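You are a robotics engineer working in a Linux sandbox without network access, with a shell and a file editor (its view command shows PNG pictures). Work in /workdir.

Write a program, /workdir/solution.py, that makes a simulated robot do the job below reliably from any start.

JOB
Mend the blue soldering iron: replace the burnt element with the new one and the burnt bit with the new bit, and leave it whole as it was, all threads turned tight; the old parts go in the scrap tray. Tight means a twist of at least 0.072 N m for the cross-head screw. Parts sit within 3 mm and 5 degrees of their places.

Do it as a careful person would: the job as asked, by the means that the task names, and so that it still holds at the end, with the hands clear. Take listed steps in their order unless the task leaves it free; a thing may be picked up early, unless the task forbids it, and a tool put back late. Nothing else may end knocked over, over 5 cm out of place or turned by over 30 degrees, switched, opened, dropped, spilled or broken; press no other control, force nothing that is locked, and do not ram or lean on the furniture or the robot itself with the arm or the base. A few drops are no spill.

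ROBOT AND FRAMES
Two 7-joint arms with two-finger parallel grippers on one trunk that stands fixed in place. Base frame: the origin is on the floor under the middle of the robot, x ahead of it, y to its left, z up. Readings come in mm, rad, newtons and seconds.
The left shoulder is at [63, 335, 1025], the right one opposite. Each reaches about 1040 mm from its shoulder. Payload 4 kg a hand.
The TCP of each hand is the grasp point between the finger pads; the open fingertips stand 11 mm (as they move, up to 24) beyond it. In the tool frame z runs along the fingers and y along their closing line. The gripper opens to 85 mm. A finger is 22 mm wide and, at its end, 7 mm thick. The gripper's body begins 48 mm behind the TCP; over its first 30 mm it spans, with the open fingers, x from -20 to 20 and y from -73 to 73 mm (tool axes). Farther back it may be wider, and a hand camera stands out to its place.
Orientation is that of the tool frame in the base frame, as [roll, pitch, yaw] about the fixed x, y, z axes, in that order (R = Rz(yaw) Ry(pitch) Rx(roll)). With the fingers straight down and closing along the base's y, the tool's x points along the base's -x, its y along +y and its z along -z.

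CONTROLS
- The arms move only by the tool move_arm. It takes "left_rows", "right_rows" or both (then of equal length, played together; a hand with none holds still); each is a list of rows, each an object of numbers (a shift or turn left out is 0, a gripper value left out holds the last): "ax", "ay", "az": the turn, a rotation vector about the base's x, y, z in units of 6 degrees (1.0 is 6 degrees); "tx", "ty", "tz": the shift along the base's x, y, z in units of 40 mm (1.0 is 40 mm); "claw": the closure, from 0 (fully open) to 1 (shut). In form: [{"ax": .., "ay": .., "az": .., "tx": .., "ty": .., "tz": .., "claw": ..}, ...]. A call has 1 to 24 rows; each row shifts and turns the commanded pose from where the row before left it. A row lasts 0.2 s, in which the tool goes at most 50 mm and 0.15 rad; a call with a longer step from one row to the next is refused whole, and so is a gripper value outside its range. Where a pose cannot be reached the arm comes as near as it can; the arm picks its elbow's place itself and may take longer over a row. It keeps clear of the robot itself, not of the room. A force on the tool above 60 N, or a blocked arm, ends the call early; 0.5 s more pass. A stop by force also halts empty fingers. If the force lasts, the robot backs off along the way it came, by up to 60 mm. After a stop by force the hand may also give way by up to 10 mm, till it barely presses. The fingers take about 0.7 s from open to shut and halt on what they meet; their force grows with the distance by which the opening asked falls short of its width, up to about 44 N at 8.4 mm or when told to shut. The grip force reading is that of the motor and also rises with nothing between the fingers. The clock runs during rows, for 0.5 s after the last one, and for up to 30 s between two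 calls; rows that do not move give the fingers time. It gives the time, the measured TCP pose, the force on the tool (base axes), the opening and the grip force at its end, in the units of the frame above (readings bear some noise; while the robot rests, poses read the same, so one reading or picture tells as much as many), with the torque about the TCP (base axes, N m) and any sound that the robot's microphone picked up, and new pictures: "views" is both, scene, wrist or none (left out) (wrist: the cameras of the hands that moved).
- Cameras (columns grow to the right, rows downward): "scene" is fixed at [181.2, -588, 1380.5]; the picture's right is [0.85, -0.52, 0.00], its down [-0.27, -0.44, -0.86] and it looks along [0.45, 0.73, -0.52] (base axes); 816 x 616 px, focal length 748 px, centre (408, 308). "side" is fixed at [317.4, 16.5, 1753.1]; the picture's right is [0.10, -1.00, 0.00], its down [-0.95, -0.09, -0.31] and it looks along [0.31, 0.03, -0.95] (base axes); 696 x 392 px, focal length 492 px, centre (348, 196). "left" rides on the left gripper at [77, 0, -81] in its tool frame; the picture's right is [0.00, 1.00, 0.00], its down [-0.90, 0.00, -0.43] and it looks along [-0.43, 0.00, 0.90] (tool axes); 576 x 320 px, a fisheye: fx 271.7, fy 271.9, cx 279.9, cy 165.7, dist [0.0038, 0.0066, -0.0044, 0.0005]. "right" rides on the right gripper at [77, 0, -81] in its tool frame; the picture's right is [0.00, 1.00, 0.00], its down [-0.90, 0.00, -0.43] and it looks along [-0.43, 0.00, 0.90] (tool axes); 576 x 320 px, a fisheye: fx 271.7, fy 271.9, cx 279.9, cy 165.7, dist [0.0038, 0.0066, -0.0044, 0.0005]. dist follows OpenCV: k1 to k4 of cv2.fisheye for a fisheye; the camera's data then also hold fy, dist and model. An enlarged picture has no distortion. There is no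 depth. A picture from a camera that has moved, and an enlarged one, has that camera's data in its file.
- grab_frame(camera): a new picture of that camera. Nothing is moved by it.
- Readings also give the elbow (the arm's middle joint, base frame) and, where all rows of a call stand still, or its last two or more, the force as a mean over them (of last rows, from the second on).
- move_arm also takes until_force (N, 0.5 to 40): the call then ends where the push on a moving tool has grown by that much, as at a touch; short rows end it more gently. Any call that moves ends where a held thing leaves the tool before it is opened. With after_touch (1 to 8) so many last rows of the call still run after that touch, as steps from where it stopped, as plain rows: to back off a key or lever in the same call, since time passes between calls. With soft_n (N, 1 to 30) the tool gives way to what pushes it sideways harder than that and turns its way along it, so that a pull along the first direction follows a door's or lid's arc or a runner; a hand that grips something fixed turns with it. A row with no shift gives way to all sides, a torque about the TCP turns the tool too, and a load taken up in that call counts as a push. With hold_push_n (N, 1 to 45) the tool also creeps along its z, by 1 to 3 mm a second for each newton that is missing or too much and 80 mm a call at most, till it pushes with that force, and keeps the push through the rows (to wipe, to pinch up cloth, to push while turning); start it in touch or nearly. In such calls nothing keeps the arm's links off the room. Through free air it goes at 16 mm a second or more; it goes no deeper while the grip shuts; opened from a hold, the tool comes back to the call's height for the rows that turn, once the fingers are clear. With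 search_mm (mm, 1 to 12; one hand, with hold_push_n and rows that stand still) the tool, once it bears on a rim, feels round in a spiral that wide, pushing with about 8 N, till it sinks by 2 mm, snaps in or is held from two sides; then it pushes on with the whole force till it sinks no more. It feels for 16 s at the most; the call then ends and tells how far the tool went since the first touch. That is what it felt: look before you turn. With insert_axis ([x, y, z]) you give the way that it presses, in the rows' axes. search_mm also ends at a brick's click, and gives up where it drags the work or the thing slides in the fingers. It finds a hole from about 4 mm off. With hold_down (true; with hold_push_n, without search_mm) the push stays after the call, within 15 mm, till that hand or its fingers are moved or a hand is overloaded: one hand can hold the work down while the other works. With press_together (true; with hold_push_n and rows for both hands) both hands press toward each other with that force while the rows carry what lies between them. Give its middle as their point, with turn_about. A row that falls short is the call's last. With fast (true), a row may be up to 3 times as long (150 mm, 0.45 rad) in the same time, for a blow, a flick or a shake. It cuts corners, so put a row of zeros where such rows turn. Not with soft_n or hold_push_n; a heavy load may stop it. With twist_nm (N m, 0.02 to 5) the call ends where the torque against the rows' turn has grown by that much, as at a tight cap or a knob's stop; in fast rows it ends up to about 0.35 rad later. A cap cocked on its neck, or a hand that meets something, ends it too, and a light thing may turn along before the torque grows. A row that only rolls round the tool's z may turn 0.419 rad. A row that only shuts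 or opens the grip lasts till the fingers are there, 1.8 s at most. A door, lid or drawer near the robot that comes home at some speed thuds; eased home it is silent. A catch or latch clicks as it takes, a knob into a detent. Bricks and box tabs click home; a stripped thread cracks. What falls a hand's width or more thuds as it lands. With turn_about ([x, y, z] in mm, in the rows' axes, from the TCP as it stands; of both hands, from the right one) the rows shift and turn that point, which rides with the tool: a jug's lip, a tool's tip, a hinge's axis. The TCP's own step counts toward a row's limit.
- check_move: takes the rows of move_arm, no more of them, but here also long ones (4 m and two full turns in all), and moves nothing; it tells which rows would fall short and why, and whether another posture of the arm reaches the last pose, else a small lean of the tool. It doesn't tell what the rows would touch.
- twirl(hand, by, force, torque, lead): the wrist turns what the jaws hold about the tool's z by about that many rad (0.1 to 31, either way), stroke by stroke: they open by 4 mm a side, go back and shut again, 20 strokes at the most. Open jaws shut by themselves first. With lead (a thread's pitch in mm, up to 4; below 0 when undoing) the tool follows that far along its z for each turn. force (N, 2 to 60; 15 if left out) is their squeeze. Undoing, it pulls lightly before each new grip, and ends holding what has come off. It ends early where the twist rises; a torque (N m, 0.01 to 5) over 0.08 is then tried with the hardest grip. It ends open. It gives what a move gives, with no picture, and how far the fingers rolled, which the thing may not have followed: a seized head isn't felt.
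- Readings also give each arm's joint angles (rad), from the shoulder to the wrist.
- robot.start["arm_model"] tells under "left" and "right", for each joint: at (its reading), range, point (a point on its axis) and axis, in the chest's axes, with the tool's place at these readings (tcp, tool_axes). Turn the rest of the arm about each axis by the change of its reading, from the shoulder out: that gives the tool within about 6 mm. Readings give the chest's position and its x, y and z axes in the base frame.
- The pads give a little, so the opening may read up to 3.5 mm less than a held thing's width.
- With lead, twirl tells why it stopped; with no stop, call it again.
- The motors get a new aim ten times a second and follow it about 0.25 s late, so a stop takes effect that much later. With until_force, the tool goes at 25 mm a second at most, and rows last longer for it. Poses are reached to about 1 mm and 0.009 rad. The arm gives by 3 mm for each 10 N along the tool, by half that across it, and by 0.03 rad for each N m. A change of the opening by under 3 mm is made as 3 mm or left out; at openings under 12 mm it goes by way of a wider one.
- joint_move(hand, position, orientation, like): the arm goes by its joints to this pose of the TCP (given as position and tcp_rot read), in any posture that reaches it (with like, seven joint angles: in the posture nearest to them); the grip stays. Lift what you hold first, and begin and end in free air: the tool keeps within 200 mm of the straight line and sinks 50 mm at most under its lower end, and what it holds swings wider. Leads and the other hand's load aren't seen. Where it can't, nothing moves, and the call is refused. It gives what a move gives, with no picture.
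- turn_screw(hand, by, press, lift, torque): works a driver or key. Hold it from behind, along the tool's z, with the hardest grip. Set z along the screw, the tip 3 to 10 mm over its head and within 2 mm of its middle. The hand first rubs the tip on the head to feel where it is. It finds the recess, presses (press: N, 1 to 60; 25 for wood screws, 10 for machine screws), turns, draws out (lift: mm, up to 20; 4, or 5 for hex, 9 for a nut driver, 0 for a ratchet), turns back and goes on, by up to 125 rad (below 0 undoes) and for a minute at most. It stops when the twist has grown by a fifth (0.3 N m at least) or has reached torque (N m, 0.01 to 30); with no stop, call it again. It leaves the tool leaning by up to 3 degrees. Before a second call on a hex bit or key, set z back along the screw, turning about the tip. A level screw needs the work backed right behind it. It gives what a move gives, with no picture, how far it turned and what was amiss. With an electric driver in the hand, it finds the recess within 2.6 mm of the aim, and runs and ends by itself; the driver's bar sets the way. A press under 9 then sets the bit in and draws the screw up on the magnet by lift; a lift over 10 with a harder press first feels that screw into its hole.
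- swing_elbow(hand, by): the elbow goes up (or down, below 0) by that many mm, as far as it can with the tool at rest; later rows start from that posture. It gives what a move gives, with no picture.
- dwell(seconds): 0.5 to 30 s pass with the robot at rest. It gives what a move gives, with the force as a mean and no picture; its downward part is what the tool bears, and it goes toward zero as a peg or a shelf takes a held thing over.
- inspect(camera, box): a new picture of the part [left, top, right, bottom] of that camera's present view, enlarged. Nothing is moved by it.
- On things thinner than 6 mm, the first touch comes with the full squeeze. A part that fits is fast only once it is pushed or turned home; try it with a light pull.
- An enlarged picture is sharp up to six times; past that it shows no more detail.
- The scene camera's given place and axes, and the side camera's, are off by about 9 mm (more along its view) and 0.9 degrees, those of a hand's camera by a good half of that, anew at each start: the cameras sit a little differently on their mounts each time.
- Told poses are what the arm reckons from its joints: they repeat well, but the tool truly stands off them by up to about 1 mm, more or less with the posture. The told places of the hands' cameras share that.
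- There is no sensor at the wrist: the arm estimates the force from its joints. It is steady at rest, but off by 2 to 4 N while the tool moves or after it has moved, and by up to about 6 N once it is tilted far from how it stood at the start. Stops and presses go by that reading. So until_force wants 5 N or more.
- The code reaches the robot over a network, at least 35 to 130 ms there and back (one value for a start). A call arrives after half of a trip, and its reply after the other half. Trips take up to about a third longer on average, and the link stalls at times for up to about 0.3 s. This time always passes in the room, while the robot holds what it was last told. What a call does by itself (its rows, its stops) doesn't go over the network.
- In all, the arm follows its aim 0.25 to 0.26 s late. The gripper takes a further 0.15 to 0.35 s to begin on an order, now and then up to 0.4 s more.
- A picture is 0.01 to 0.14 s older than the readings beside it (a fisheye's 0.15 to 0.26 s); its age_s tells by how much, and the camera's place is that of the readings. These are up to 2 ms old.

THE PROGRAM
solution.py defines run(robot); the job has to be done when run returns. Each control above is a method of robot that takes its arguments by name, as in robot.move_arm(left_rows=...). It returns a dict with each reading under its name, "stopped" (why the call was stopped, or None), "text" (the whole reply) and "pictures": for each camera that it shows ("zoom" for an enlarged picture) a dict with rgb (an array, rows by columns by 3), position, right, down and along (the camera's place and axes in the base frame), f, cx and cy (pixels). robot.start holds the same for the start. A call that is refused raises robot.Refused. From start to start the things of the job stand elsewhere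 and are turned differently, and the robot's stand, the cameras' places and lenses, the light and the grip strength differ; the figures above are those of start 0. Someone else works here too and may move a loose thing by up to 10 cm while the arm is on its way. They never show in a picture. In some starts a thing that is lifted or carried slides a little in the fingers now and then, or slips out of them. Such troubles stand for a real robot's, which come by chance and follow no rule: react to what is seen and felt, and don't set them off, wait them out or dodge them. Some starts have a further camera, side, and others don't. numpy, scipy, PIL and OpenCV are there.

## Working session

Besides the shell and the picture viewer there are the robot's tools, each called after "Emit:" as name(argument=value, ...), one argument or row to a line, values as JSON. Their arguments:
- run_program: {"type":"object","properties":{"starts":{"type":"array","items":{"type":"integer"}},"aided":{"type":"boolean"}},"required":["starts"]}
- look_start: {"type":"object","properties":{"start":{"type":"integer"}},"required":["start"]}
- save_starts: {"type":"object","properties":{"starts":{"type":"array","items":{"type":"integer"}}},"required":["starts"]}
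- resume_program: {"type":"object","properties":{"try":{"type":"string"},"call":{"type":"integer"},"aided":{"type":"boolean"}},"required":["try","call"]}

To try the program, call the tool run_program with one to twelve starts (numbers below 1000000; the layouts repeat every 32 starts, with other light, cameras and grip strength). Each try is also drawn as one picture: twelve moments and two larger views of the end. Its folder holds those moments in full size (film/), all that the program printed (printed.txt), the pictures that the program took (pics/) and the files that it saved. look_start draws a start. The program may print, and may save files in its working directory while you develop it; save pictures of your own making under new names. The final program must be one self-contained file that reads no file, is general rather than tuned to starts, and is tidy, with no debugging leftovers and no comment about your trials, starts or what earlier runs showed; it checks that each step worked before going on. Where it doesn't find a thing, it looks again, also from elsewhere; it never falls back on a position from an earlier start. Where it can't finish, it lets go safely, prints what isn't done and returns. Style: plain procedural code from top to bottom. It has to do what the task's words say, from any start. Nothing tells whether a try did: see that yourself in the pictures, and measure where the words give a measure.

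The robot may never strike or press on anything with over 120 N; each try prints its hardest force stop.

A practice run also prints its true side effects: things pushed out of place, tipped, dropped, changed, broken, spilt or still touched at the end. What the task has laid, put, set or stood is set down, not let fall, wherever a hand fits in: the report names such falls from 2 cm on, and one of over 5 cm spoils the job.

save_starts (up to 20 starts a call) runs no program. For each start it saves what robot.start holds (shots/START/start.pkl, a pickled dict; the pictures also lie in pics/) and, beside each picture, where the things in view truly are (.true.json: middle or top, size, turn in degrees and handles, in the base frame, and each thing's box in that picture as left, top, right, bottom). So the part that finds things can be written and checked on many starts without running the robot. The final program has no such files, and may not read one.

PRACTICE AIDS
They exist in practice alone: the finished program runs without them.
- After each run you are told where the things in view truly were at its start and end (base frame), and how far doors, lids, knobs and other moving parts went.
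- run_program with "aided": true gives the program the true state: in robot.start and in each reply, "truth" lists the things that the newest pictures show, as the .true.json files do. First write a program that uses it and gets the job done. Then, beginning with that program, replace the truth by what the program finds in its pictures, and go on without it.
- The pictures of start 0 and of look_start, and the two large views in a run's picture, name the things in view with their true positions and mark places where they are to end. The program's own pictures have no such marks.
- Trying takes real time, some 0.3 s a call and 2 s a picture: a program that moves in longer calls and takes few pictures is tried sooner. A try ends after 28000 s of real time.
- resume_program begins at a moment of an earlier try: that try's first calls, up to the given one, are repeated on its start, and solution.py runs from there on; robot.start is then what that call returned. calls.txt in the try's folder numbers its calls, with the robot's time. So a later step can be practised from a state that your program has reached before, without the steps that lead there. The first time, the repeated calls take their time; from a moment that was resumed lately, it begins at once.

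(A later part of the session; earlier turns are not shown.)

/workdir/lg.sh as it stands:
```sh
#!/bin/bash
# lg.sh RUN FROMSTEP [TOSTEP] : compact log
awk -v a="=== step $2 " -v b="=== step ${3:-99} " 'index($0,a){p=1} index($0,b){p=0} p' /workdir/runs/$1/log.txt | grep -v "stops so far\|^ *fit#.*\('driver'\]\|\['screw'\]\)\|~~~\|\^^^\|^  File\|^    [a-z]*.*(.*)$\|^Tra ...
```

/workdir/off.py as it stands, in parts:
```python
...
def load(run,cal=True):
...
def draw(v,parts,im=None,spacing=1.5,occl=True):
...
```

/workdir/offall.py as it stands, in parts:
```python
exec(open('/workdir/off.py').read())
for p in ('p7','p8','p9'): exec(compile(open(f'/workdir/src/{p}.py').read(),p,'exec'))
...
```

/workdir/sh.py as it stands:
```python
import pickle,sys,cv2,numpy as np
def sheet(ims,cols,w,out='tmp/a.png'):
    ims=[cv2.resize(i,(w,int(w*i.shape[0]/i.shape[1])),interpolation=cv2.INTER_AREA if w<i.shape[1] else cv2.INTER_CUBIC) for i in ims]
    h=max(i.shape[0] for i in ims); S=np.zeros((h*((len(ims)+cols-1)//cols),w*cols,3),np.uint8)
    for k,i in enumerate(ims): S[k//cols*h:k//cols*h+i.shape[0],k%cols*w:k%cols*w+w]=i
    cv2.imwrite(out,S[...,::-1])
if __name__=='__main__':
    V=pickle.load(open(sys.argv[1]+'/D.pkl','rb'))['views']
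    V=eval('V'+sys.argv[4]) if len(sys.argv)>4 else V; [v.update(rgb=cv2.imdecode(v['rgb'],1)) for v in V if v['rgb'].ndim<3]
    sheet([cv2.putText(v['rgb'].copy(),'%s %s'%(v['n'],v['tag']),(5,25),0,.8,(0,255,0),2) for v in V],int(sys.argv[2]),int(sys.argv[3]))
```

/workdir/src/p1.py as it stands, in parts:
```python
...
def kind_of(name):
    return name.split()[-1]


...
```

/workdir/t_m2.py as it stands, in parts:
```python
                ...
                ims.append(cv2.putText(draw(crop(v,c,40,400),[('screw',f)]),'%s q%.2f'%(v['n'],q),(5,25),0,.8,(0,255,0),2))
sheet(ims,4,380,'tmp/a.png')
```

```bash
cd /workdir; for s in 4 9 21 28; do echo "#### $s"; grep "=== \|Trouble\|GAVE\|HUNTED\|FORCED\|left the tool\|Error" runs/031_start$s/log.txt | sed 's/  */ /g; s/ real.*//; s/z\[[^]]*\]//' | cut -c1-175; done
```

```text
#### 4
=== step 0 finding the things call 0 t 0.0
=== step 1 scrapping the burnt bit call 33 t 74.6
FORCED DROP (1, 'way') old bit [607.02 27.98 986.92]
HUNTED old bit <[606. 25.5 739.9] > [([606.0, 25.0, 771.0], 0, -38.0)]
=== step 2 undoing the screws call 88 t 210.7
FORCED DROP (2, 'way') driver [ 427.39 -148.32 844.2 ]
HUNTED driver <[ 434.5 -196.2 757.5] > [([534.0, -179.0, 748.0], 173, 9.0)]
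=== step 3 taking out the first screw call 492 t 998.2
FORCED DROP (3, 'way') first screw [ 580.03 103.46 1001.08]
HUNTED first screw <[577.8 103.3 759.5] > [([686.0, 50.0, 887.0], 0, 81.0), ([686.0, 89.0, 887.0], 0, 63.0), ([578.0, 103.0, 750.0], 0, 16.0)]
=== step 4 taking out the second screw call 527 t 1068.3
=== step 5 taking out the third screw call 560 t 1132.5
FORCED DROP (5, 'way') third screw [623.35 129.41 937.4 ]
HUNTED third screw <[623.9 130.6 759.5] > [([716.0, -87.0, 761.0], 0, -44.0), ([623.0, 131.0, 750.0], 0, 67.0), ([578.0, 103.0, 750.0], 0, 16.0)]
=== step 6 scrapping the burnt element call 593 t 1194.8
FORCED DROP (6, 'way') old element [673.23 70.28 993.24]
Trouble in scrapping the burnt element the old element could not be taken
Trouble in scrapping the burnt element the old element could not be taken
GAVE UP
=== step 7 fitting the new element call 791 t 1497.0
FORCED DROP (7, 'way') new element [553.5 348.82 923.27]
HUNTED new element <[536.4 125.6 771.8] > [([382.0, 416.0, 20.0], 104, -138.0)]
HUNTED new element <[482.5 56.8 771.8] > [([382.0, 416.0, 20.0], 104, -138.0)]
=== step 8 putting in the third screw call 906 t 1758.4
HUNTED third screw <[624.9 154.5 745. ] > [([716.0, -87.0, 761.0], 0, -44.0), ([619.0, 161.0, 744.0], 89, -146.0), ([567.0, 125.0, 744.0], 89, 31.0)]
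 STOP 931 move_arm stopped in row 3 (left hand): the held thing left the tool
HUNTED third screw <[691.5 112.4 751. ] > [([716.0, -87.0, 761.0], 0, -44.0), ([623.0, 163.0, 744.0], 89, -148.0), ([567.0, 125.0, 744.0], 89, 31.0)]
Trouble in putting in the third screw the left hand finds no way to get there
Trouble in putting in the third screw the left hand finds no way to get there
GAVE UP
=== step 9 putting in the second screw call 970 t 1888.7
FORCED DROP (9, 'way') second screw [ 566.91 -145.02 1071.47]
HUNTED second screw <[ 569. -145.2 759.5] > [([568.0, -144.0, 749.0], 0, -34.0), ([623.0, 163.0, 744.0], 89, -148.0), ([567.0, 125.0, 744.0], 89, 31.0)]
HUNTED second screw <[480. 26. 745.] > [([480.0, 16.0, 744.0], 89, -1.0), ([623.0, 163.0, 744.0], 89, -148.0), ([567.0, 125.0, 744.0], 89, 31.0)]
=== step 10 putting in the first screw call 1050 t 2055.2
=== step 11 tightening the screws call 1083 t 2117.4
=== step 12 fitting the new bit call 1083 t 2117.4
FORCED DROP (12, 'way') new bit [675.07 250.44 982.15]
HUNTED new bit <[664.6 244.5 744. ] > [([637.0, 208.0, 744.0], 90, -36.0)]
Trouble in fitting the new bit the left hand finds no way to get there
Trouble in fitting the new bit the left hand finds no way to get there
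GAVE UP
=== END call 1151 t 2252.2
#### 9
=== step 0 finding the things call 0 t 0.0
=== step 1 scrapping the burnt bit call 33 t 74.0
FORCED DROP (1, 'way') old bit [594.52 -31.86 985.35]
HUNTED old bit <[ 337.7 -235.9 744.9] > [([166.0, 394.0, 4.0], 90, 55.0)]
HUNTED old bit <[ 340.5 -313. 742.7] > [([166.0, 394.0, 4.0], 90, 55.0)]
Trouble in scrapping the burnt bit the old bit could not be taken
HUNTED old bit <[340.7 358.2 744.2] > [([166.0, 394.0, 4.0], 90, 55.0)]
HUNTED old bit <[607.3 352.1 744.5] > [([166.0, 394.0, 4.0], 90, 55.0)]
Trouble in scrapping the burnt bit the left hand finds no way to get there
GAVE UP
=== step 2 undoing the screws call 911 t 1922.0
=== step 3 taking out the first screw call 1283 t 2660.9
FORCED DROP (3, 'way') first screw [ 361.17 92.38 1019.27]
HUNTED first screw <[874. 432.6 744.2] > [([586.0, 51.0, 887.0], 0, 92.0), ([204.0, 149.0, 4.0], 89, 41.0)]
=== step 4 taking out the second screw call 1536 t 3351.3
FORCED DROP (4, 'way') second screw [626.3 -92.08 867.19]
HUNTED second screw <[ 571.7 -111.5 744.2] > [([581.0, -106.0, 744.0], 89, -57.0), ([204.0, 149.0, 4.0], 89, 41.0)]
=== step 5 taking out the third screw call 1578 t 3453.3
=== step 6 scrapping the burnt element call 1610 t 3512.2
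FORCED DROP (6, 'way') old element [573.24 70.53 992.54]
Trouble in scrapping the burnt element the iron is not seen
Trouble in scrapping the burnt element the iron is not seen
GAVE UP
=== step 7 fitting the new element call 1640 t 3568.7
FORCED DROP (7, 'way') new element [ 314.45 202.59 1067.68]
HUNTED new element <[347.4 55.8 771.4] > [([346.0, 232.0, 20.0], 104, 113.0)]
HUNTED new element <[347.7 31.1 772. ] > [([346.0, 232.0, 20.0], 104, 113.0)]
HUNTED new element <[347.5 57.1 772.2] > [([346.0, 232.0, 20.0], 104, 113.0)]
Trouble in fitting the new element the left hand finds no way to get there
Trouble in fitting the new element the left hand finds no way to get there
GAVE UP
=== step 8 putting in the third screw call 1786 t 3966.2
Trouble in putting in the third screw the left hand finds no way to get there
Trouble in putting in the third screw the left hand finds no way to get there
GAVE UP
=== step 9 putting in the second screw call 1788 t 3981.5
Trouble in putting in the second screw the left hand finds no way to get there
Trouble in putting in the second screw the left hand finds no way to get there
GAVE UP
=== step 10 putting in the first screw call 1788 t 3981.5
Trouble in putting in the first screw the left hand finds no way to get there
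Trouble in putting in the first screw the left hand finds no way to get there
GAVE UP
=== step 11 tightening the screws call 1790 t 3993.6
=== step 12 fitting the new bit call 1790 t 3993.6
Trouble in fitting the new bit the left hand finds no way to get there
FORCED DROP (12, 'way') new bit [475.47 54.09 880.78]
HUNTED new bit <[476.8 55.5 739.7] > [([476.0, 55.0, 771.0], 0, -82.0)]
Trouble in fitting the new bit the right hand finds no way to get there
GAVE UP
=== END call 1830 t 4093.5
#### 21
=== step 0 finding the things call 0 t 0.0
=== step 1 scrapping the burnt bit call 33 t 74.2
=== step 2 undoing the screws call 54 t 143.8
FORCED DROP (2, 'way') driver [450.1 30.07 959.22]
HUNTED driver <[558.5 19.7 757.3] > [([525.0, -79.0, 748.0], 170, -109.0)]
=== step 3 taking out the first screw call 508 t 1055.3
=== step 4 taking out the second screw call 539 t 1116.8
FORCED DROP (4, 'way') second screw [ 691.39 -117.86 868.17]
HUNTED second screw <[ 690.3 -117.6 766. ] > [([696.0, -123.0, 766.0], 89, 46.0), ([636.0, -11.0, 887.0], 0, -25.0), ([688.0, -111.0, 761.0], 0, 124.0)]
=== step 5 taking out the third screw call 570 t 1177.7
FORCED DROP (5, 'way') third screw [ 566.99 28.67 1000.83]
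HUNTED third screw <[568. 28. 758.5] > [([567.0, 28.0, 750.0], 0, -52.0), ([688.0, -111.0, 761.0], 0, 124.0)]
=== step 6 scrapping the burnt element call 618 t 1285.6
FORCED DROP (6, 'route') old element [ 772.2 -366.59 884.97]
HUNTED old element None [([770.0, -337.0, 766.0], 106, -133.0)]
Trouble in scrapping the burnt element the old element was not found again
HUNTED old element None [([770.0, -337.0, 766.0], 106, -133.0)]
Trouble in scrapping the burnt element the old element was not found again
GAVE UP
=== step 7 fitting the new element call 831 t 1832.1
Trouble in fitting the new element the right hand finds no way to get there
Trouble in fitting the new element the right hand finds no way to get there
GAVE UP
=== step 8 putting in the third screw call 846 t 1871.6
FORCED DROP (8, 'way') third screw [567.98 28.31 832.81]
HUNTED third screw <[611.8 31.7 744. ] > [([602.0, 32.0, 744.0], 89, -94.0), ([688.0, -111.0, 761.0], 0, 124.0)]
HUNTED third screw <[452. -41.5 744. ] > [([461.0, -43.0, 744.0], 89, 80.0), ([688.0, -111.0, 761.0], 0, 124.0)]
=== step 9 putting in the second screw call 942 t 2057.0
FORCED DROP (9, 'way') second screw [ 631.5 -134.34 1078.39]
HUNTED second screw <[484. -8. 758.5] > [([636.0, -11.0, 887.0], 0, -75.0), ([689.0, -111.0, 761.0], 0, 124.0)]
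Trouble in putting in the second screw the second screw could not be taken
Trouble in putting in the second screw the second screw could not be taken
GAVE UP
=== step 10 putting in the first screw call 1132 t 2474.6
FORCED DROP (10, 'way') first screw [ 688.03 -111.31 1000.29]
HUNTED first screw <[ 723.5 -257.9 744. ] > [([718.0, -266.0, 744.0], 89, 146.0), ([636.0, -11.0, 887.0], 0, -75.0), ([796.0, -88.0, 749.0], 180, 84.0)]
=== step 11 tightening the screws call 1192 t 2586.3
=== step 12 fitting the new bit call 1192 t 2586.3
FORCED DROP (12, 'way') new bit [539.61 23.05 879.78]
HUNTED new bit <[540.3 23.1 738.8] > [([540.0, 23.0, 771.0], 0, -49.0)]
HUNTED new bit <[ 849.4 -212.8 745.1] > [([625.0, -29.0, 899.0], 0, -69.0)]
Trouble in fitting the new bit the right hand finds no way to get there
Trouble in fitting the new bit the right hand finds no way to get there
GAVE UP
=== END call 1321 t 2841.8
#### 28
=== step 0 finding the things call 0 t 0.0
=== step 1 scrapping the burnt bit call 34 t 76.2
FORCED DROP (1, 'way') old bit [ 619.07 -102.88 986.95]
HUNTED old bit <[574.3 -50.2 744.8] > [([587.0, -79.0, 744.0], 90, -158.0)]
=== step 2 undoing the screws call 77 t 193.8
=== step 3 taking out the first screw call 436 t 928.5
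FORCED DROP (3, 'way') first screw [ 534.95 -24.85 1002.41]
HUNTED first screw <[524.9 -29.1 745.1] > [([636.0, 39.0, 887.0], 0, 62.0), ([518.0, -34.0, 744.0], 89, 117.0)]
=== step 4 taking out the second screw call 472 t 1007.1
=== step 5 taking out the third screw call 495 t 1047.9
FORCED DROP (5, 'route') third screw [ 651.1 -132.5 775.98]
HUNTED third screw <[ 650.1 -132.4 759.6] > [([704.0, -135.0, 761.0], 0, 54.0), ([651.0, -133.0, 750.0], 0, 139.0), ([518.0, -34.0, 744.0], 89, 117.0)]
=== step 6 scrapping the burnt element call 531 t 1135.9
FORCED DROP (6, 'way') old element [ 620.59 -113.42 925.27]
HUNTED old element <[544. -66.9 772.3] > [([543.0, -20.0, 760.0], 104, 172.0)]
 STOP 564 joint_move stopped (right hand): the held thing left the tool
HUNTED old element <[ 524.9 -100.6 772. ] > [([533.0, -54.0, 760.0], 104, 161.0)]
 STOP 589 joint_move stopped (right hand): the held thing left the tool
HUNTED old element <[477.7 121.9 772.9] > [([479.0, 169.0, 760.0], 104, 169.0)]
HUNTED old element <[479.9 87.2 772.9] > [([480.0, 134.0, 760.0], 104, 170.0)]
=== step 7 fitting the new element call 689 t 1503.6
FORCED DROP (7, 'way') new element [599.68 245.32 893.02]
HUNTED new element None [([578.0, 246.0, 787.0], 24, 177.0)]
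Trouble in fitting the new element the new element was not found again
HUNTED new element None [([578.0, 246.0, 787.0], 24, 177.0)]
Trouble in fitting the new element the new element was not found again
GAVE UP
=== step 8 putting in the third screw call 865 t 2003.9
FORCED DROP (8, 'way') third screw [ 649.16 -129.63 893.38]
HUNTED third screw <[ 643. -129.3 745.1] > [([635.0, -126.0, 744.0], 89, 68.0), ([518.0, -34.0, 744.0], 89, 118.0)]
 STOP 914 move_arm stopped in row 4 (left hand): the held thing left the tool
Trouble in putting in the third screw the third screw does not come off
Trouble in putting in the third screw the third screw does not come off
GAVE UP
=== step 9 putting in the second screw call 943 t 2124.5
FORCED DROP (9, 'way') second screw [626.49 -78.61 895.17]
HUNTED second screw <[626. -78. 759.6] > [([627.0, -80.0, 750.0], 0, 71.0), ([636.0, 39.0, 887.0], 0, -154.0), ([518.0, -34.0, 744.0], 89, 118.0)]
HUNTED second screw <[481.5 59. 745.1] > [([481.0, 67.0, 744.0], 89, 3.0), ([636.0, 39.0, 887.0], 0, -154.0), ([518.0, -34.0, 744.0], 89, 118.0)]
=== step 10 putting in the first screw call 1057 t 2368.3
FORCED DROP (10, 'way') first screw [525.25 -28.3 819.61]
HUNTED first screw <[456.1 -90.8 745.1] > [([636.0, 39.0, 887.0], 0, -154.0), ([462.0, -83.0, 744.0], 89, 142.0)]
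=== step 11 tightening the screws call 1122 t 2487.2
=== step 12 fitting the new bit call 1122 t 2487.2
FORCED DROP (12, 'route') new bit [617.79 110.25 898.53]
HUNTED new bit <[618.8 110.2 740.5] > [([619.0, 110.0, 771.0], 0, -39.0)]
HUNTED new bit <[ 975. -379.1 744.5] > [([625.0, 20.0, 899.0], 0, -43.0)]
Trouble in fitting the new bit the right hand finds no way to get there
Trouble in fitting the new bit the right hand finds no way to get there
GAVE UP
=== END call 1562 t 3424.5
```

```bash
cd /workdir && W=190 ./lg.sh 031_start4 6 7 | head -40; echo ......; W=190 ./lg.sh 031_start21 7 8 | head -60
```

```text
=== step 6 scrapping the burnt element call 593 t 1194.8 real 1555
>take (old element,(<[ 685.3 -303.7 785.2] z[ 0.93 0.3 -0.23]>,<[ 776.8 -274. 785.2] z[-0.93 -0.3 -0.23]>)) c 593 t 1194.8
 choose_grip -> (1.85,right,(70,32,(0,0,15))) 
 fit#273 v [597] ['iron', 'element'] q 0.88 d [-0.11 -0.64 0.11] [-0. 0. 0.07]
 fit#274 v [597] ['element'] q 0.89 d [-0.02 -0.11 -0.02] [0.1 0.11 0.11]
 confirm (right,old element,0) -> True 
 grip_and_lift -> True w 18.0 F [-1.7 0. 1.3]
take -> right 
>deliver c 604 t 1214.7
FORCED DROP (6, 'way') old element [673.23 70.28 993.24]
 TEXT move_arm ['heard: thud, thud']
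>take (old element,(<[ 685.3 -303.7 785.2] z[ 0.93 0.3 -0.23]>,<[ 776.8 -274. 785.2] z[-0.93 -0.3 -0.23]>)) c 608 t 1220.7
 choose_grip -> (1.74,right,(70,32,(0,0,15))) 
 fit#275 v [612] ['iron', 'element'] q 0.47 d [ 0.28 0.12 -2.91] [-0. -0. 0.04]
 fit#276 v [612] ['element'] q 0.52 d [ 0.04 0.09 -0.24] [-0.12 -0.13 0.17]
 confirm (right,old element,0) -> True 
 grip_and_lift -> False w 40.0 F [0.3 1.3 1.9]
 choose_grip -> (1.72,right,(70,32,(0,0,15))) 
 fit#277 v [620] ['iron', 'element'] q 0.48 d [-0.8 0.54 -0.54] [-0. -0. 0.05]
 fit#278 v [620] ['element'] q 0.53 d [ 0.05 0.03 -0.07] [-0.05 -0.1 0.12]
 confirm (right,old element,0) -> True 
 grip_and_lift -> False w 40.0 F [-0.2 0.1 3.3]
 choose_grip -> (1.74,right,(70,32,(0,0,15))) 
 fit#279 v [630] ['iron', 'element'] q 0.48 d [0.14 0.1 0.04] [-0. -0. -0.]
 fit#280 v [630] ['element'] q 0.53 d [ 0.03 -0.02 0.02] [-0.01 -0.04 -0. ]
 confirm (right,old element,0) -> True 
 grip_and_lift -> False w 40.0 F [-0.2 1.4 2.4]
 choose_grip -> (1.73,right,(70,32,(0,0,15))) 
 fit#281 v [641] ['iron', 'element'] q 0.48 d [ 0.29 -0.02 -0.03] [ 0. -0. 0.]
 fit#282 v [641] ['element'] q 0.54 d [ 0.02 -0.01 0.01] [ 0.01 -0.02 -0.02]
 confirm (right,old element,0) -> True 
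 grip_and_lift -> False w 40.0 F [-1.2 0.6 4.4]
 choose_grip -> (1.73,right,(70,32,(0,0,15))) 
 fit#283 v [651] ['iron', 'element'] q 0.48 d [-0.28 -0.01 -0.31] [-0. -0. 0.02]
 fit#284 v [651] ['element'] q 0.53 d [ 0. 0. -0.01] [-0.01 0.02 0.04]
 confirm (right,old element,0) -> True 
 grip_and_lift -> False w 40.0 F [-0.1 -0.4 3.4]
 choose_grip -> (1.73,right,(70,32,(0,0,15))) 
 fit#285 v [660] ['iron', 'element'] q 0.50 d [-0.2 -0.03 0.29] [ 0. -0. 0.03]
 fit#286 v [660] ['element'] q 0.53 d [ 0.02 -0.02 0.02] [0.02 0. 0.08]
......
=== step 7 fitting the new element call 831 t 1832.1 real 2302
>take (new element,(<[625.1 -29.8 869.8] z[-0. 0. 1.]>)) c 831 t 1832.1
 choose_grip -> (1.71,right,(70,32,(0,0,15))) 
 fit#261 v [837] ['element'] q 0.11 d [ 1.72 -0.81 4.31] [ 0. 0. -7.91]
 search element (<[554. 27.2 771.8] z[ 0.06 -0.96 -0.28]>,0.27)
 fit#262 v [839] ['element'] q 0.08 d [1.94 0.66 1.57] [ 0. 0. -1.65]
 search element (<[597.6 29. 777.8] z[ 0. -0.96 -0.28]>,0.43)
 fit#263 v [841] ['element'] q 0.09 d [ 0.24 1.08 -0.38] [-0. -0. -2.21]
 search element (<[600.9 -89.1 777.2] z[-0.01 0.96 -0.26]>,0.45)
 fit#264 v [841] ['element'] q 0.45 d [ 0. 0. -0.] [-0. 0. 1.84]
 confirm (right,new element,0) -> True 
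 choose_grip -> (449.78,right,(88,55,(0,0,15))) 
 >lay_in_the_open (new element) c 841 t 1857.3
 route right 7 cost 129.9 [ 601.33 -120.72 807.83] [-0.47 1.23 -0.65 1.44 -0.6 0.87 2.2 ]
lution.py", line 1713, in g
<run_path>.NoWay: the right hand finds no way to get there
Trouble in fitting the new element the right hand finds no way to get there
>take (new element,(<[625.1 -29.8 869.8] z[-0. 0. 1.]>)) c 845 t 1870.3
 choose_grip -> (449.51,right,(88,55,(0,0,15))) 
 >lay_in_the_open (new element) c 845 t 1870.3
 route right 7 cost 129.7 [ 601.33 -120.72 807.83] [-0.49 1.25 -0.7 1.44 -0.55 0.85 2.16]
lution.py", line 1713, in g
<run_path>.NoWay: the right hand finds no way to get there
Trouble in fitting the new element the right hand finds no way to get there
GAVE UP
```

```bash
cd /workdir && cat > vv.py <<'E'
# vv.py cols width run:n ... : raw views with the believed things drawn
exec(open('/workdir/off.py').read())
ims=[]; cache={}
for a in sys.argv[3:]:
    run,n=a.split(':')
    if run not in cache: cache={run:load(run,False)}
    v={v['n']:v for v in cache[run][0]}[int(n)]
    im=v['rgb'].copy()
    if os.environ.get('DRAW'): im=draw(v,[(kind_of(k),f) for k,f in v['things'].items()],spacing=3)
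    ims.append(cv2.putText(im,a[-8:],(5,25),0,.8,(0,255,0),2))
sheet(ims,int(sys.argv[1]),int(sys.argv[2]),'tmp/a.png')
E
python vv.py 3 480 031_start4:597 031_start4:612 031_start21:837 031_start21:839 031_start21:841 031_start9:1627 2>&1 | tail -3; W=190 ./lg.sh 031_start9 6 7 | head -30
```

```text
=== step 6 scrapping the burnt element call 1610 t 3512.2 real 3684
>take (old element,(<[ 729.7 -362.5 786. ] z[-0.91 0.34 -0.23]>,<[ 639.4 -329.1 786. ] z[ 0.91 -0.34 -0.23]>)) c 1610 t 3512.2
 choose_grip -> (1.35,right,(70,32,(0,0,15))) 
 fit#265 v [1613] ['iron', 'element'] q 0.89 d [-0.78 -0.21 -0.1 ] [0. 0. 0.21]
 fit#266 v [1613] ['element'] q 0.90 d [-0.02 -0.07 -0.01] [0.16 0.04 0.24]
 confirm (right,old element,0) -> True 
 grip_and_lift -> True w 18.5 F [ 1.1 1.2 -4. ]
take -> right 
>deliver c 1619 t 3528.2
FORCED DROP (6, 'way') old element [573.24 70.53 992.54]
 TEXT move_arm ['heard: thud, thud']
>take (old element,(<[ 729.7 -362.5 786. ] z[-0.91 0.34 -0.23]>,<[ 639.4 -329.1 786. ] z[ 0.91 -0.34 -0.23]>)) c 1623 t 3534.3
 choose_grip -> (1.20,right,(70,32,(0,0,15))) 
 fit#267 v [1627] ['iron', 'element'] q 0.44 d [-1.05 0.44 -3.29] [-0. -0. 0.07]
 fit#268 v [1629] ['iron', 'element'] q 0.42 d [-0.69 0.27 -2.82] [-0. -0. 0.03]
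 fit#269 v [1631] ['iron', 'element'] q 0.41 d [-0.55 0.04 -2.9 ] [-0. -0. 0.05]
 if not confirm(hand, name, rise_of(things[name])):
<run_path>.Failed: the iron is not seen
Trouble in scrapping the burnt element the iron is not seen
>take (old element,(<[ 729.7 -362.5 786. ] z[-0.91 0.34 -0.23]>,<[ 639.4 -329.1 786. ] z[ 0.91 -0.34 -0.23]>)) c 1632 t 3551.8
 choose_grip -> (1.34,right,(70,32,(0,0,15))) 
 fit#270 v [1635] ['iron', 'element'] q 0.44 d [-0.49 0.65 -3.38] [-0. -0. 0.1]
 fit#271 v [1637] ['iron', 'element'] q 0.41 d [-0.23 -0.08 -2.82] [-0. -0. 0.07]
 fit#272 v [1639] ['iron', 'element'] q 0.41 d [-0.36 -0.24 -2.37] [-0. -0. 0.09]
 if not confirm(hand, name, rise_of(things[name])):
<run_path>.Failed: the iron is not seen
Trouble in scrapping the burnt element the iron is not seen
GAVE UP
```

```bash
cd /workdir && ls && wc -l src/*.py && cat mk.sh && cat drops.py
```

```text
cal0.py
cal1.py
cal2.py
dims.py
drops.py
e.py
ed.py
kin.py
lg.sh
lib0.py
log.txt
mk.sh
mkdrops.py
off.py
offall.py
pics
runs
sh.py
shots
solution.py
src
start0
t1.py
t2.py
t_absent.py
t_aim.py
t_aim2.py
t_all.py
t_all2.py
t_balls.py
t_cam.py
t_ch.py
t_drop.py
t_fl.py
t_h.py
t_h2.py
t_hand.py
t_hv.py
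t_m.py
t_m2.py
t_nov.py
t_pk.py
t_pr.py
t_r.py
t_reach.py
t_ref.py
t_refit.py
t_search.py
t_sh.py
t_spin.py
t_st.py
t_stand.py
t_sv.py
t_tip.py
t_tool.py
t_tool2.py
t_way.py
th.py
tmp
tools_sheet.py
vc.py
vf.py
vis0.py
vv.py
vz.py
  176 src/dev.py
  367 src/p1.py
   61 src/p2.py
   36 src/p3.py
  305 src/p4.py
   60 src/p5.py
  177 src/p6.py
  257 src/p7.py
  190 src/p8.py
  118 src/p9.py
 1747 total
#!/bin/bash
# usage: mk.sh LAST "SKIP" "RESUME"
cd /workdir
cat src/p[1-9].py src/dev.py > solution.py
cat drops.py >> solution.py; echo "LAST=${1:-99}; SKIP=[${2}]; RESUME=${3:-None}" >> solution.py
python -c "import ast;ast.parse(open('/workdir/solution.py').read())" && wc -l solution.py
DROPS.update({'[329, 182, 1196]': [(1, 'way'), (2, 'way'), (3, 'way'), (5, 'way'), (6, 'way'), (7, 'way'), (9, 'way'), (12, 'way')], '[353, 130, 1154]': [(1, 'way'), (3, 'way'), (4, 'way'), (6, 'way'), (7, 'way'), (8, 'way'), (12, 'way'), (10, 'route')], '[352, 132, 1199]': [(2, 'way'), (4, 'way'), (5, 'way'), (7, 'way'), (8, 'way'), (9, 'way'), (10, 'way'), (12, 'way'), (6, 'route')], '[418, 191, 1123]': [(1, 'way'), (3, 'way'), (6, 'way'), (7, 'way'), (8, 'way'), (9, 'way'), (10, 'way'), (12, 'route'), (5, 'route')]})
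```

```bash
cd /workdir && cat src/p1.py
```

```text
"""Mend the soldering iron: change its element and its bit.

Lengths are in mm. A pose is a pair (position, rotation matrix). The frame of a
round part has its origin at the part's foot and its z along the part's axis.
"""
import contextlib
import functools
import itertools
import time

import cv2
import numpy as np
from scipy.ndimage import maximum_filter1d
from scipy.optimize import least_squares
from scipy.spatial.transform import Rotation

X, Y, UP = np.eye(3)
HANDS = ("left", "right")
SIDE = {"left": 1, "right": -1}

state = {"vain hunts": 0}       # also the robot, its last reading, the cameras' mounts, the bench's height
things = {}     # name -> pose in the base frame, as last seen or set down
hosts = {}      # name -> the thing that it sits on or in
held = {}       # hand -> (name, pose in the tool frame)
homes = {}      # name -> the pose that it was first taken from
decoys = []     # places where something else looks like a small part


class Failed(Exception):
    """A step did not work."""


class NoWay(Failed):
    """An arm cannot get to a place."""


class Dropped(Failed):
    """A thing has left the fingers; the arguments are its name and the place."""


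def kind_of(name):
    return name.split()[-1]


def other_hand(hand):
    return HANDS[hand == "left"]


# ---------------------------------------------------------------- geometry

def unit(v):
    return v / np.linalg.norm(v, axis=-1, keepdims=True)


def turn(vector):
    return Rotation.from_rotvec(vector).as_matrix()


def turn_between(a, b):
    return Rotation.from_matrix(b @ np.swapaxes(a, -1, -2)).as_rotvec()


def about(axis, degrees):
    return turn(axis * np.radians(degrees))


def heading(degrees):
    return about(UP, degrees) @ X


def bearing(v):
    return np.degrees(np.arctan2(v[1], v[0]))


def join(a, b):
    return a[0] + a[1] @ b[0], a[1] @ b[1]


def invert(a):
    return -a[1].T @ a[0], a[1].T


def place(frame, points):
    return np.asarray(points, float) @ frame[1].T + frame[0]


def shifted(frame, shift):
    return frame[0] + shift, frame[1]


def backed(tool, distance):
    return shifted(tool, -distance * tool[1][:, 2])


def spun(frame, degrees):
    return frame[0], frame[1] @ about(UP, degrees)


def close(a, b, distance, degrees):
    return np.linalg.norm(a[0] - b[0]) < distance and np.linalg.norm(turn_between(a[1], b[1])) < np.radians(degrees)


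def tool_axes(side, tilt):
    """The tool leans by tilt from straight down, its wrist toward the bearing side, its camera on top."""
    return about(UP, side) @ about(Y, tilt + 180)


# ---------------------------------------------------------------- readings and plain moves

def call(name, **args):
    reply = getattr(state["robot"], name)(**args)
    if "left_position" in reply:
        state["now"] = reply
    return reply


def reading(hand, name):
    return np.array(state["now"][hand + "_" + name], float)


def pose(hand):
    return reading(hand, "position"), Rotation.from_euler("xyz", reading(hand, "tcp_rot")).as_matrix()


def width(hand):
    return float(reading(hand, "gripper_width"))


def fingertip(opening):
    """How far the fingertips stand beyond the TCP."""
    return np.sqrt(57.5 ** 2 - (opening / 2 - 5.7) ** 2) - 33


def row(shift=(0, 0, 0), spin=(0, 0, 0)):
    values = np.r_[np.asarray(shift) / 40, np.degrees(spin) / 6]
    return dict(zip(("tx", "ty", "tz", "ax", "ay", "az"), values.tolist()))


def check_grip(hand, stopped=None):
    if hand in held and "left the tool" in (stopped or ""):
        set_fingers(hand, 0)
    if hand in held and width(hand) < 3:
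        name, grasp = held.pop(hand)
        raise Dropped(name, join(pose(hand), grasp)[0])


def play(hand, rows, **how):
    """Run rows; tell why they were stopped, if they were."""
    for first in range(0, len(rows), 24):
        stopped = call("move_arm", **{hand + "_rows": rows[first:first + 24]}, **how)["stopped"]
        check_grip(hand, stopped)
        if stopped:
            return stopped
    return None


def shift_by(hand, shift, step=30, **how):
    count = int(np.linalg.norm(shift) / step) + 1
    return play(hand, [row(np.asarray(shift) / count)] * count, **how)


def move_to(hand, goal, step=30, **how):
    start = pose(hand)
    shift, spin = goal[0] - start[0], turn_between(start[1], goal[1])
    count = int(max(np.linalg.norm(shift) / step, np.linalg.norm(spin) / 0.14)) + 1
    return play(hand, [row(shift / count, spin / count)] * count, **how)


def settle(hand, point, goal, within=0.5, tries=4):
    """Nudge the tool until a point of the tool frame is at the goal."""
    for _ in range(tries):
        miss = goal - place(pose(hand), point)
        if np.linalg.norm(miss) < within:
            break
        shift_by(hand, 0.85 * miss)


def set_fingers(hand, opening):
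    call("move_arm", **{hand + "_rows": [{"claw": float(np.clip(1 - opening / 85, 0, 1))}]})


# ---------------------------------------------------------------- the arm's model

def chain(hand, angles):
    """Tool poses, joint points and joint axes for many sets of joint angles."""
    model = state["arms"][hand]
    axes = np.tile(np.array(state["now"]["chest axes"]).T, (len(angles), 1, 1))
    origin = np.tile(state["now"]["chest position"], (len(angles), 1))
    points, hinges = [], []
    for k in range(7):
        point, hinge = np.array(model["point"][k]), unit(np.array(model["axis"][k]))
        points.append(axes @ point + origin)
        hinges.append(axes @ hinge)
        axes = axes @ turn(np.outer(angles[:, k] - model["at"][k], hinge))
        origin = points[-1] - axes @ point
    return (axes @ model["tcp"] + origin, axes @ np.array(model["tool_axes"]).T,
            np.stack(points, 1), np.stack(hinges, 1))


def solve_joints(hand, angles, position, axes, rounds):
    """Damped inverse kinematics; gives the angles, the miss in mm and the nearness to a singular posture."""
    low, high = np.array(state["arms"][hand]["range"]).T
    for _ in range(rounds):
        at, facing, points, hinges = chain(hand, angles)
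        miss = np.hstack([(position - at) / 300, turn_between(facing, axes)])
        rates = np.concatenate([np.cross(hinges, at[:, None] - points) / 300, hinges], 2)
        gram = np.swapaxes(rates, 1, 2) @ rates
        step = (rates @ np.linalg.solve(gram + 1e-3 * np.eye(6), miss[..., None]))[..., 0]
        step /= np.maximum(1, np.abs(step).max(1, keepdims=True) / 0.5)
        angles = np.clip(angles + step, low + 0.06, high - 0.06)
    return angles, 300 * np.linalg.norm(miss, axis=1), np.sqrt(np.abs(np.linalg.eigvalsh(gram)[:, 0]))


def arm_balls(hand, angles, opening):
    """Balls that cover the hand and the forearm: their middles and radii."""
    at, facing, points, _ = chain(hand, angles)
    tip, half = fingertip(opening), opening / 2
    balls = [(77, 0, -100, 25), (50, 0, -125, 25), (0, 0, -70, 25)]
    balls += [(0, 0, z, 40) for z in (-120, -155, -195, -235, -275)] + [(0, 0, -310, 58)]
    for s in (-1, 1):
        balls += [(-43, 9 * s, -92, 12), (-43, 9 * s, -110, 12), (56, 27 * s, -154, 22)]
        balls += [(x, s * (half + y), tip - z, 0) for x in (-11, 11) for y, z in ((0, 2), (7, 2), (10, 18), (16, 38))]
        balls += [(x, s * half * share, tip - 2, 0) for x in (-11, 11) for share in (0.2, 0.5, 0.75)]      # between the fingers
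        balls += [(0, s * (half + 12), tip - 55, 17), (0, s * (half / 3 + 40), -63, 21)]
    balls = np.array(balls)
    middles = at[:, None] + balls[:, :3] @ np.swapaxes(facing, 1, 2)
    forearm = [points[:, 5] + (points[:, 3] - points[:, 5]) * f for f in (0.2, 0.4, 0.6, 0.8, 1)]
    return np.concatenate([middles, np.stack(forearm, 1)], 1), np.r_[balls[:, 3], [55] * 5]


def gaps(middles, radii, skip=(), bench=True):
    """The room that each ball has from the bench and from the known things on it."""
    room = middles[..., 2] - (state["bench"] if bench else 0)
    for name, frame in things.items():
        if name in skip:
            continue
        for a, b, radius, top in BULK[kind_of(name)]:
            a, b = place(frame, [a, b])
            run = (b - a)[:2]
            off = middles[..., :2] - a[:2]
            off = off - np.clip(off @ run / (run @ run + 1e-9), 0, 1)[..., None] * run
            out, over = np.linalg.norm(off, axis=-1) - radius, middles[..., 2] - max(a[2], b[2]) - top
            room = np.minimum(room, np.hypot(np.maximum(out, 0), np.maximum(over, 0))
                              + np.minimum(np.maximum(out, over), 0))
    return room - radii


def load_balls(hand, angles):
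    """Balls that cover what the hand holds."""
    if hand not in held:
        return np.empty((len(angles), 0, 3)), np.empty(0)
    name, grasp = held[hand]
    at, facing, _, _ = chain(hand, angles)
    balls = np.array([(*end, radius) for a, b, radius, _ in BULK[kind_of(name)] for end in np.linspace(a, b, 5)])
    return at[:, None] + place(grasp, balls[:, :3]) @ np.swapaxes(facing, 1, 2), balls[:, 3]


def clearance(hand, angles, opening, skip=(), loaded=False):
    """The least room of the arm, and if loaded of what it holds, in each posture."""
    middles, radii = arm_balls(hand, angles, opening)
    room = (gaps(middles, radii, skip) - np.minimum(radii, 30) / 3).min(1)
    middles, radii = middles[:, radii > 20], radii[radii > 20]
    if loaded and hand in held:
        load = load_balls(hand, angles)
        room = np.minimum(room, gaps(*load, skip).min(1))
        middles, radii = np.concatenate([middles, load[0]], 1), np.r_[radii, load[1]]
    other = other_hand(hand)
    posture = reading(other, "joint angles")[None]
    for theirs, their_radii in (arm_balls(other, posture, width(other)), load_balls(other, posture)):
        apart = np.linalg.norm(middles[:, :, None] - theirs[0], axis=-1) - radii[:, None] - their_radii
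        room = np.minimum(room, apart.min((1, 2), initial=1e3) - 10)
    return room


def rate_routes(hand, routes, opening, skip=()):
    """For each route, a list of tool poses: its cost and the best posture to begin it in."""
    here = reading(hand, "joint angles")
    seeds = [here] + [[here[0] / 2, 0.6, 0, 1.5, roll, pitch, spin] for roll, pitch in ((0, 1), (0, -0.6), (1.5, 1), (-1.5, 1))
                      for spin in (-2, 0, 2)]
    positions = np.repeat([[p for p, _ in route] for route in routes], len(seeds), 0)
    axes = np.repeat([[a for _, a in route] for route in routes], len(seeds), 0)
    low, high = np.array(state["arms"][hand]["range"]).T
    first = angles = solve_joints(hand, np.tile(seeds, (len(routes), 1)), positions[:, 0], axes[:, 0], 20)[0]
    worst = np.zeros(len(angles))
    for k in range(positions.shape[1]):
        angles, miss, ease = solve_joints(hand, angles, positions[:, k], axes[:, k], 5)
        margin = np.minimum(angles - low, high - angles).min(1)
        room = clearance(hand, angles, opening, skip)
        worst = np.maximum(worst, 10 * np.maximum(miss - 0.5, 0) + 20 * np.maximum(0.3 - margin, 0)
                           + 60 * np.maximum(0.12 - ease, 0) + 10 * np.maximum(0.5 - room, 0)
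                           + 0.15 * np.maximum(12 - room, 0) + np.maximum(np.abs(angles[:, 2]) - 0.8, 0))
    cost = (worst + 0.3 * np.abs(first - here).max(1)).reshape(len(routes), -1)
    return cost.min(1), first.reshape(len(routes), -1, 7)[np.arange(len(routes)), cost.argmin(1)]


def ways_between(hand, ends, attempt):
    """Ways from one posture to another, as lists of postures: the straight one, raised ones, then random ones."""
    if attempt < 2:
        yield ends
    dice = np.random.default_rng(attempt)
    raised = (100, 0), (160, 0), (220, 0), (290, 0), (290, 80), (360, 60), (360, 160)
    detours = [(count, height, back, 0) for height, back in raised[2 * max(attempt - 1, 0):] for count in (2, 4)]
    for count, height, back, scatter in detours + [(4, *dice.uniform((150, 0), (400, 180)), 0.25) for _ in range(80)]:
        knots = np.linspace(*ends, count) + scatter * dice.normal(size=(count, 7)) * np.r_[0.3, [1] * (count - 2), 0.3][:, None]
        at, facing, points, _ = chain(hand, knots)
        at += back * unit((points[:, 1] - at) * (1, 1, 0))
        at[:, 2] = np.maximum(at[:, 2], state["bench"] + height)
        yield np.vstack([ends[0], solve_joints(hand, knots, at, facing, 10)[0], ends[1]])


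def plan_way(hand, goal, attempt):
    """Postures up to the goal on the first way that has enough room; near its ends less will do."""
    ends = np.array([reading(hand, "joint angles"), goal])
    end_points, end_rooms = chain(hand, ends)[0], clearance(hand, ends, width(hand), loaded=True) - 2
    best = -np.inf, -np.inf, None
    for way in ways_between(hand, ends, attempt):
        postures = np.vstack([np.linspace(a, b, 25) for a, b in zip(way, way[1:])])
        rooms = clearance(hand, postures, width(hand), loaded=True)
        wanted = (end_rooms + 0.2 * np.linalg.norm(chain(hand, postures)[0][:, None] - end_points, axis=2)).min(1)
        best = max(best, ((rooms - np.minimum(wanted, 25)).min(), rooms.min(), way), key=lambda each: each[0])
        if best[0] >= 0:
            break
    _, room, way = best
    if room < min(*end_rooms, 3):
        return []
    stride = 1 / (1 + attempt % 2)
    return [angles for a, b in zip(way, way[1:])
            for angles in np.linspace(a, b, int(np.ceil(np.abs(b - a)[:6].max() / stride - 0.005)) + 1)[1:]]


def joint_step(hand, angles):
    """Go by the joints to a posture nearby; tell whether the arm got there."""
    at, facing, _, _ = chain(hand, angles[None])
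    try:
        stopped = call("joint_move", hand=hand, position=at[0].tolist(), like=angles.tolist(),
                       orientation=Rotation.from_matrix(facing[0]).as_euler("xyz").tolist())["stopped"]
    except state["robot"].Refused:
        return False
    check_grip(hand, stopped)
    return not stopped


def travel(hand, goal):
    """Go to a posture, on another way if need be; tell whether the arm got there."""
    for attempt in range(5):
        if np.abs(reading(hand, "joint angles") - goal).max() < 0.005:
            return True
        way = plan_way(hand, goal, attempt)
        if way and all(joint_step(hand, angles) for angles in way):
            return True
    return False


def begin_route(hand, routes, opening, skip=(), extra=0):
    """Choose the best of the routes, go to its first pose and give its number."""
    costs, postures = rate_routes(hand, routes, opening, skip)
    for best in np.argsort(costs + extra)[:3]:
        if costs[best] < 12 and travel(hand, postures[best]):
            return best
    raise NoWay("the %s hand finds no way to get there" % hand)


def park(hand):
    if np.linalg.norm(pose(hand)[0] - (380, 430 * SIDE[hand], state["bench"] + 380)) < 20:
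        return
    begin_route(hand, [[(np.array([380, 430 * SIDE[hand], state["bench"] + 380]), tool_axes(side, 10))]
                       for side in (120, 180, 240)], width(hand))
```

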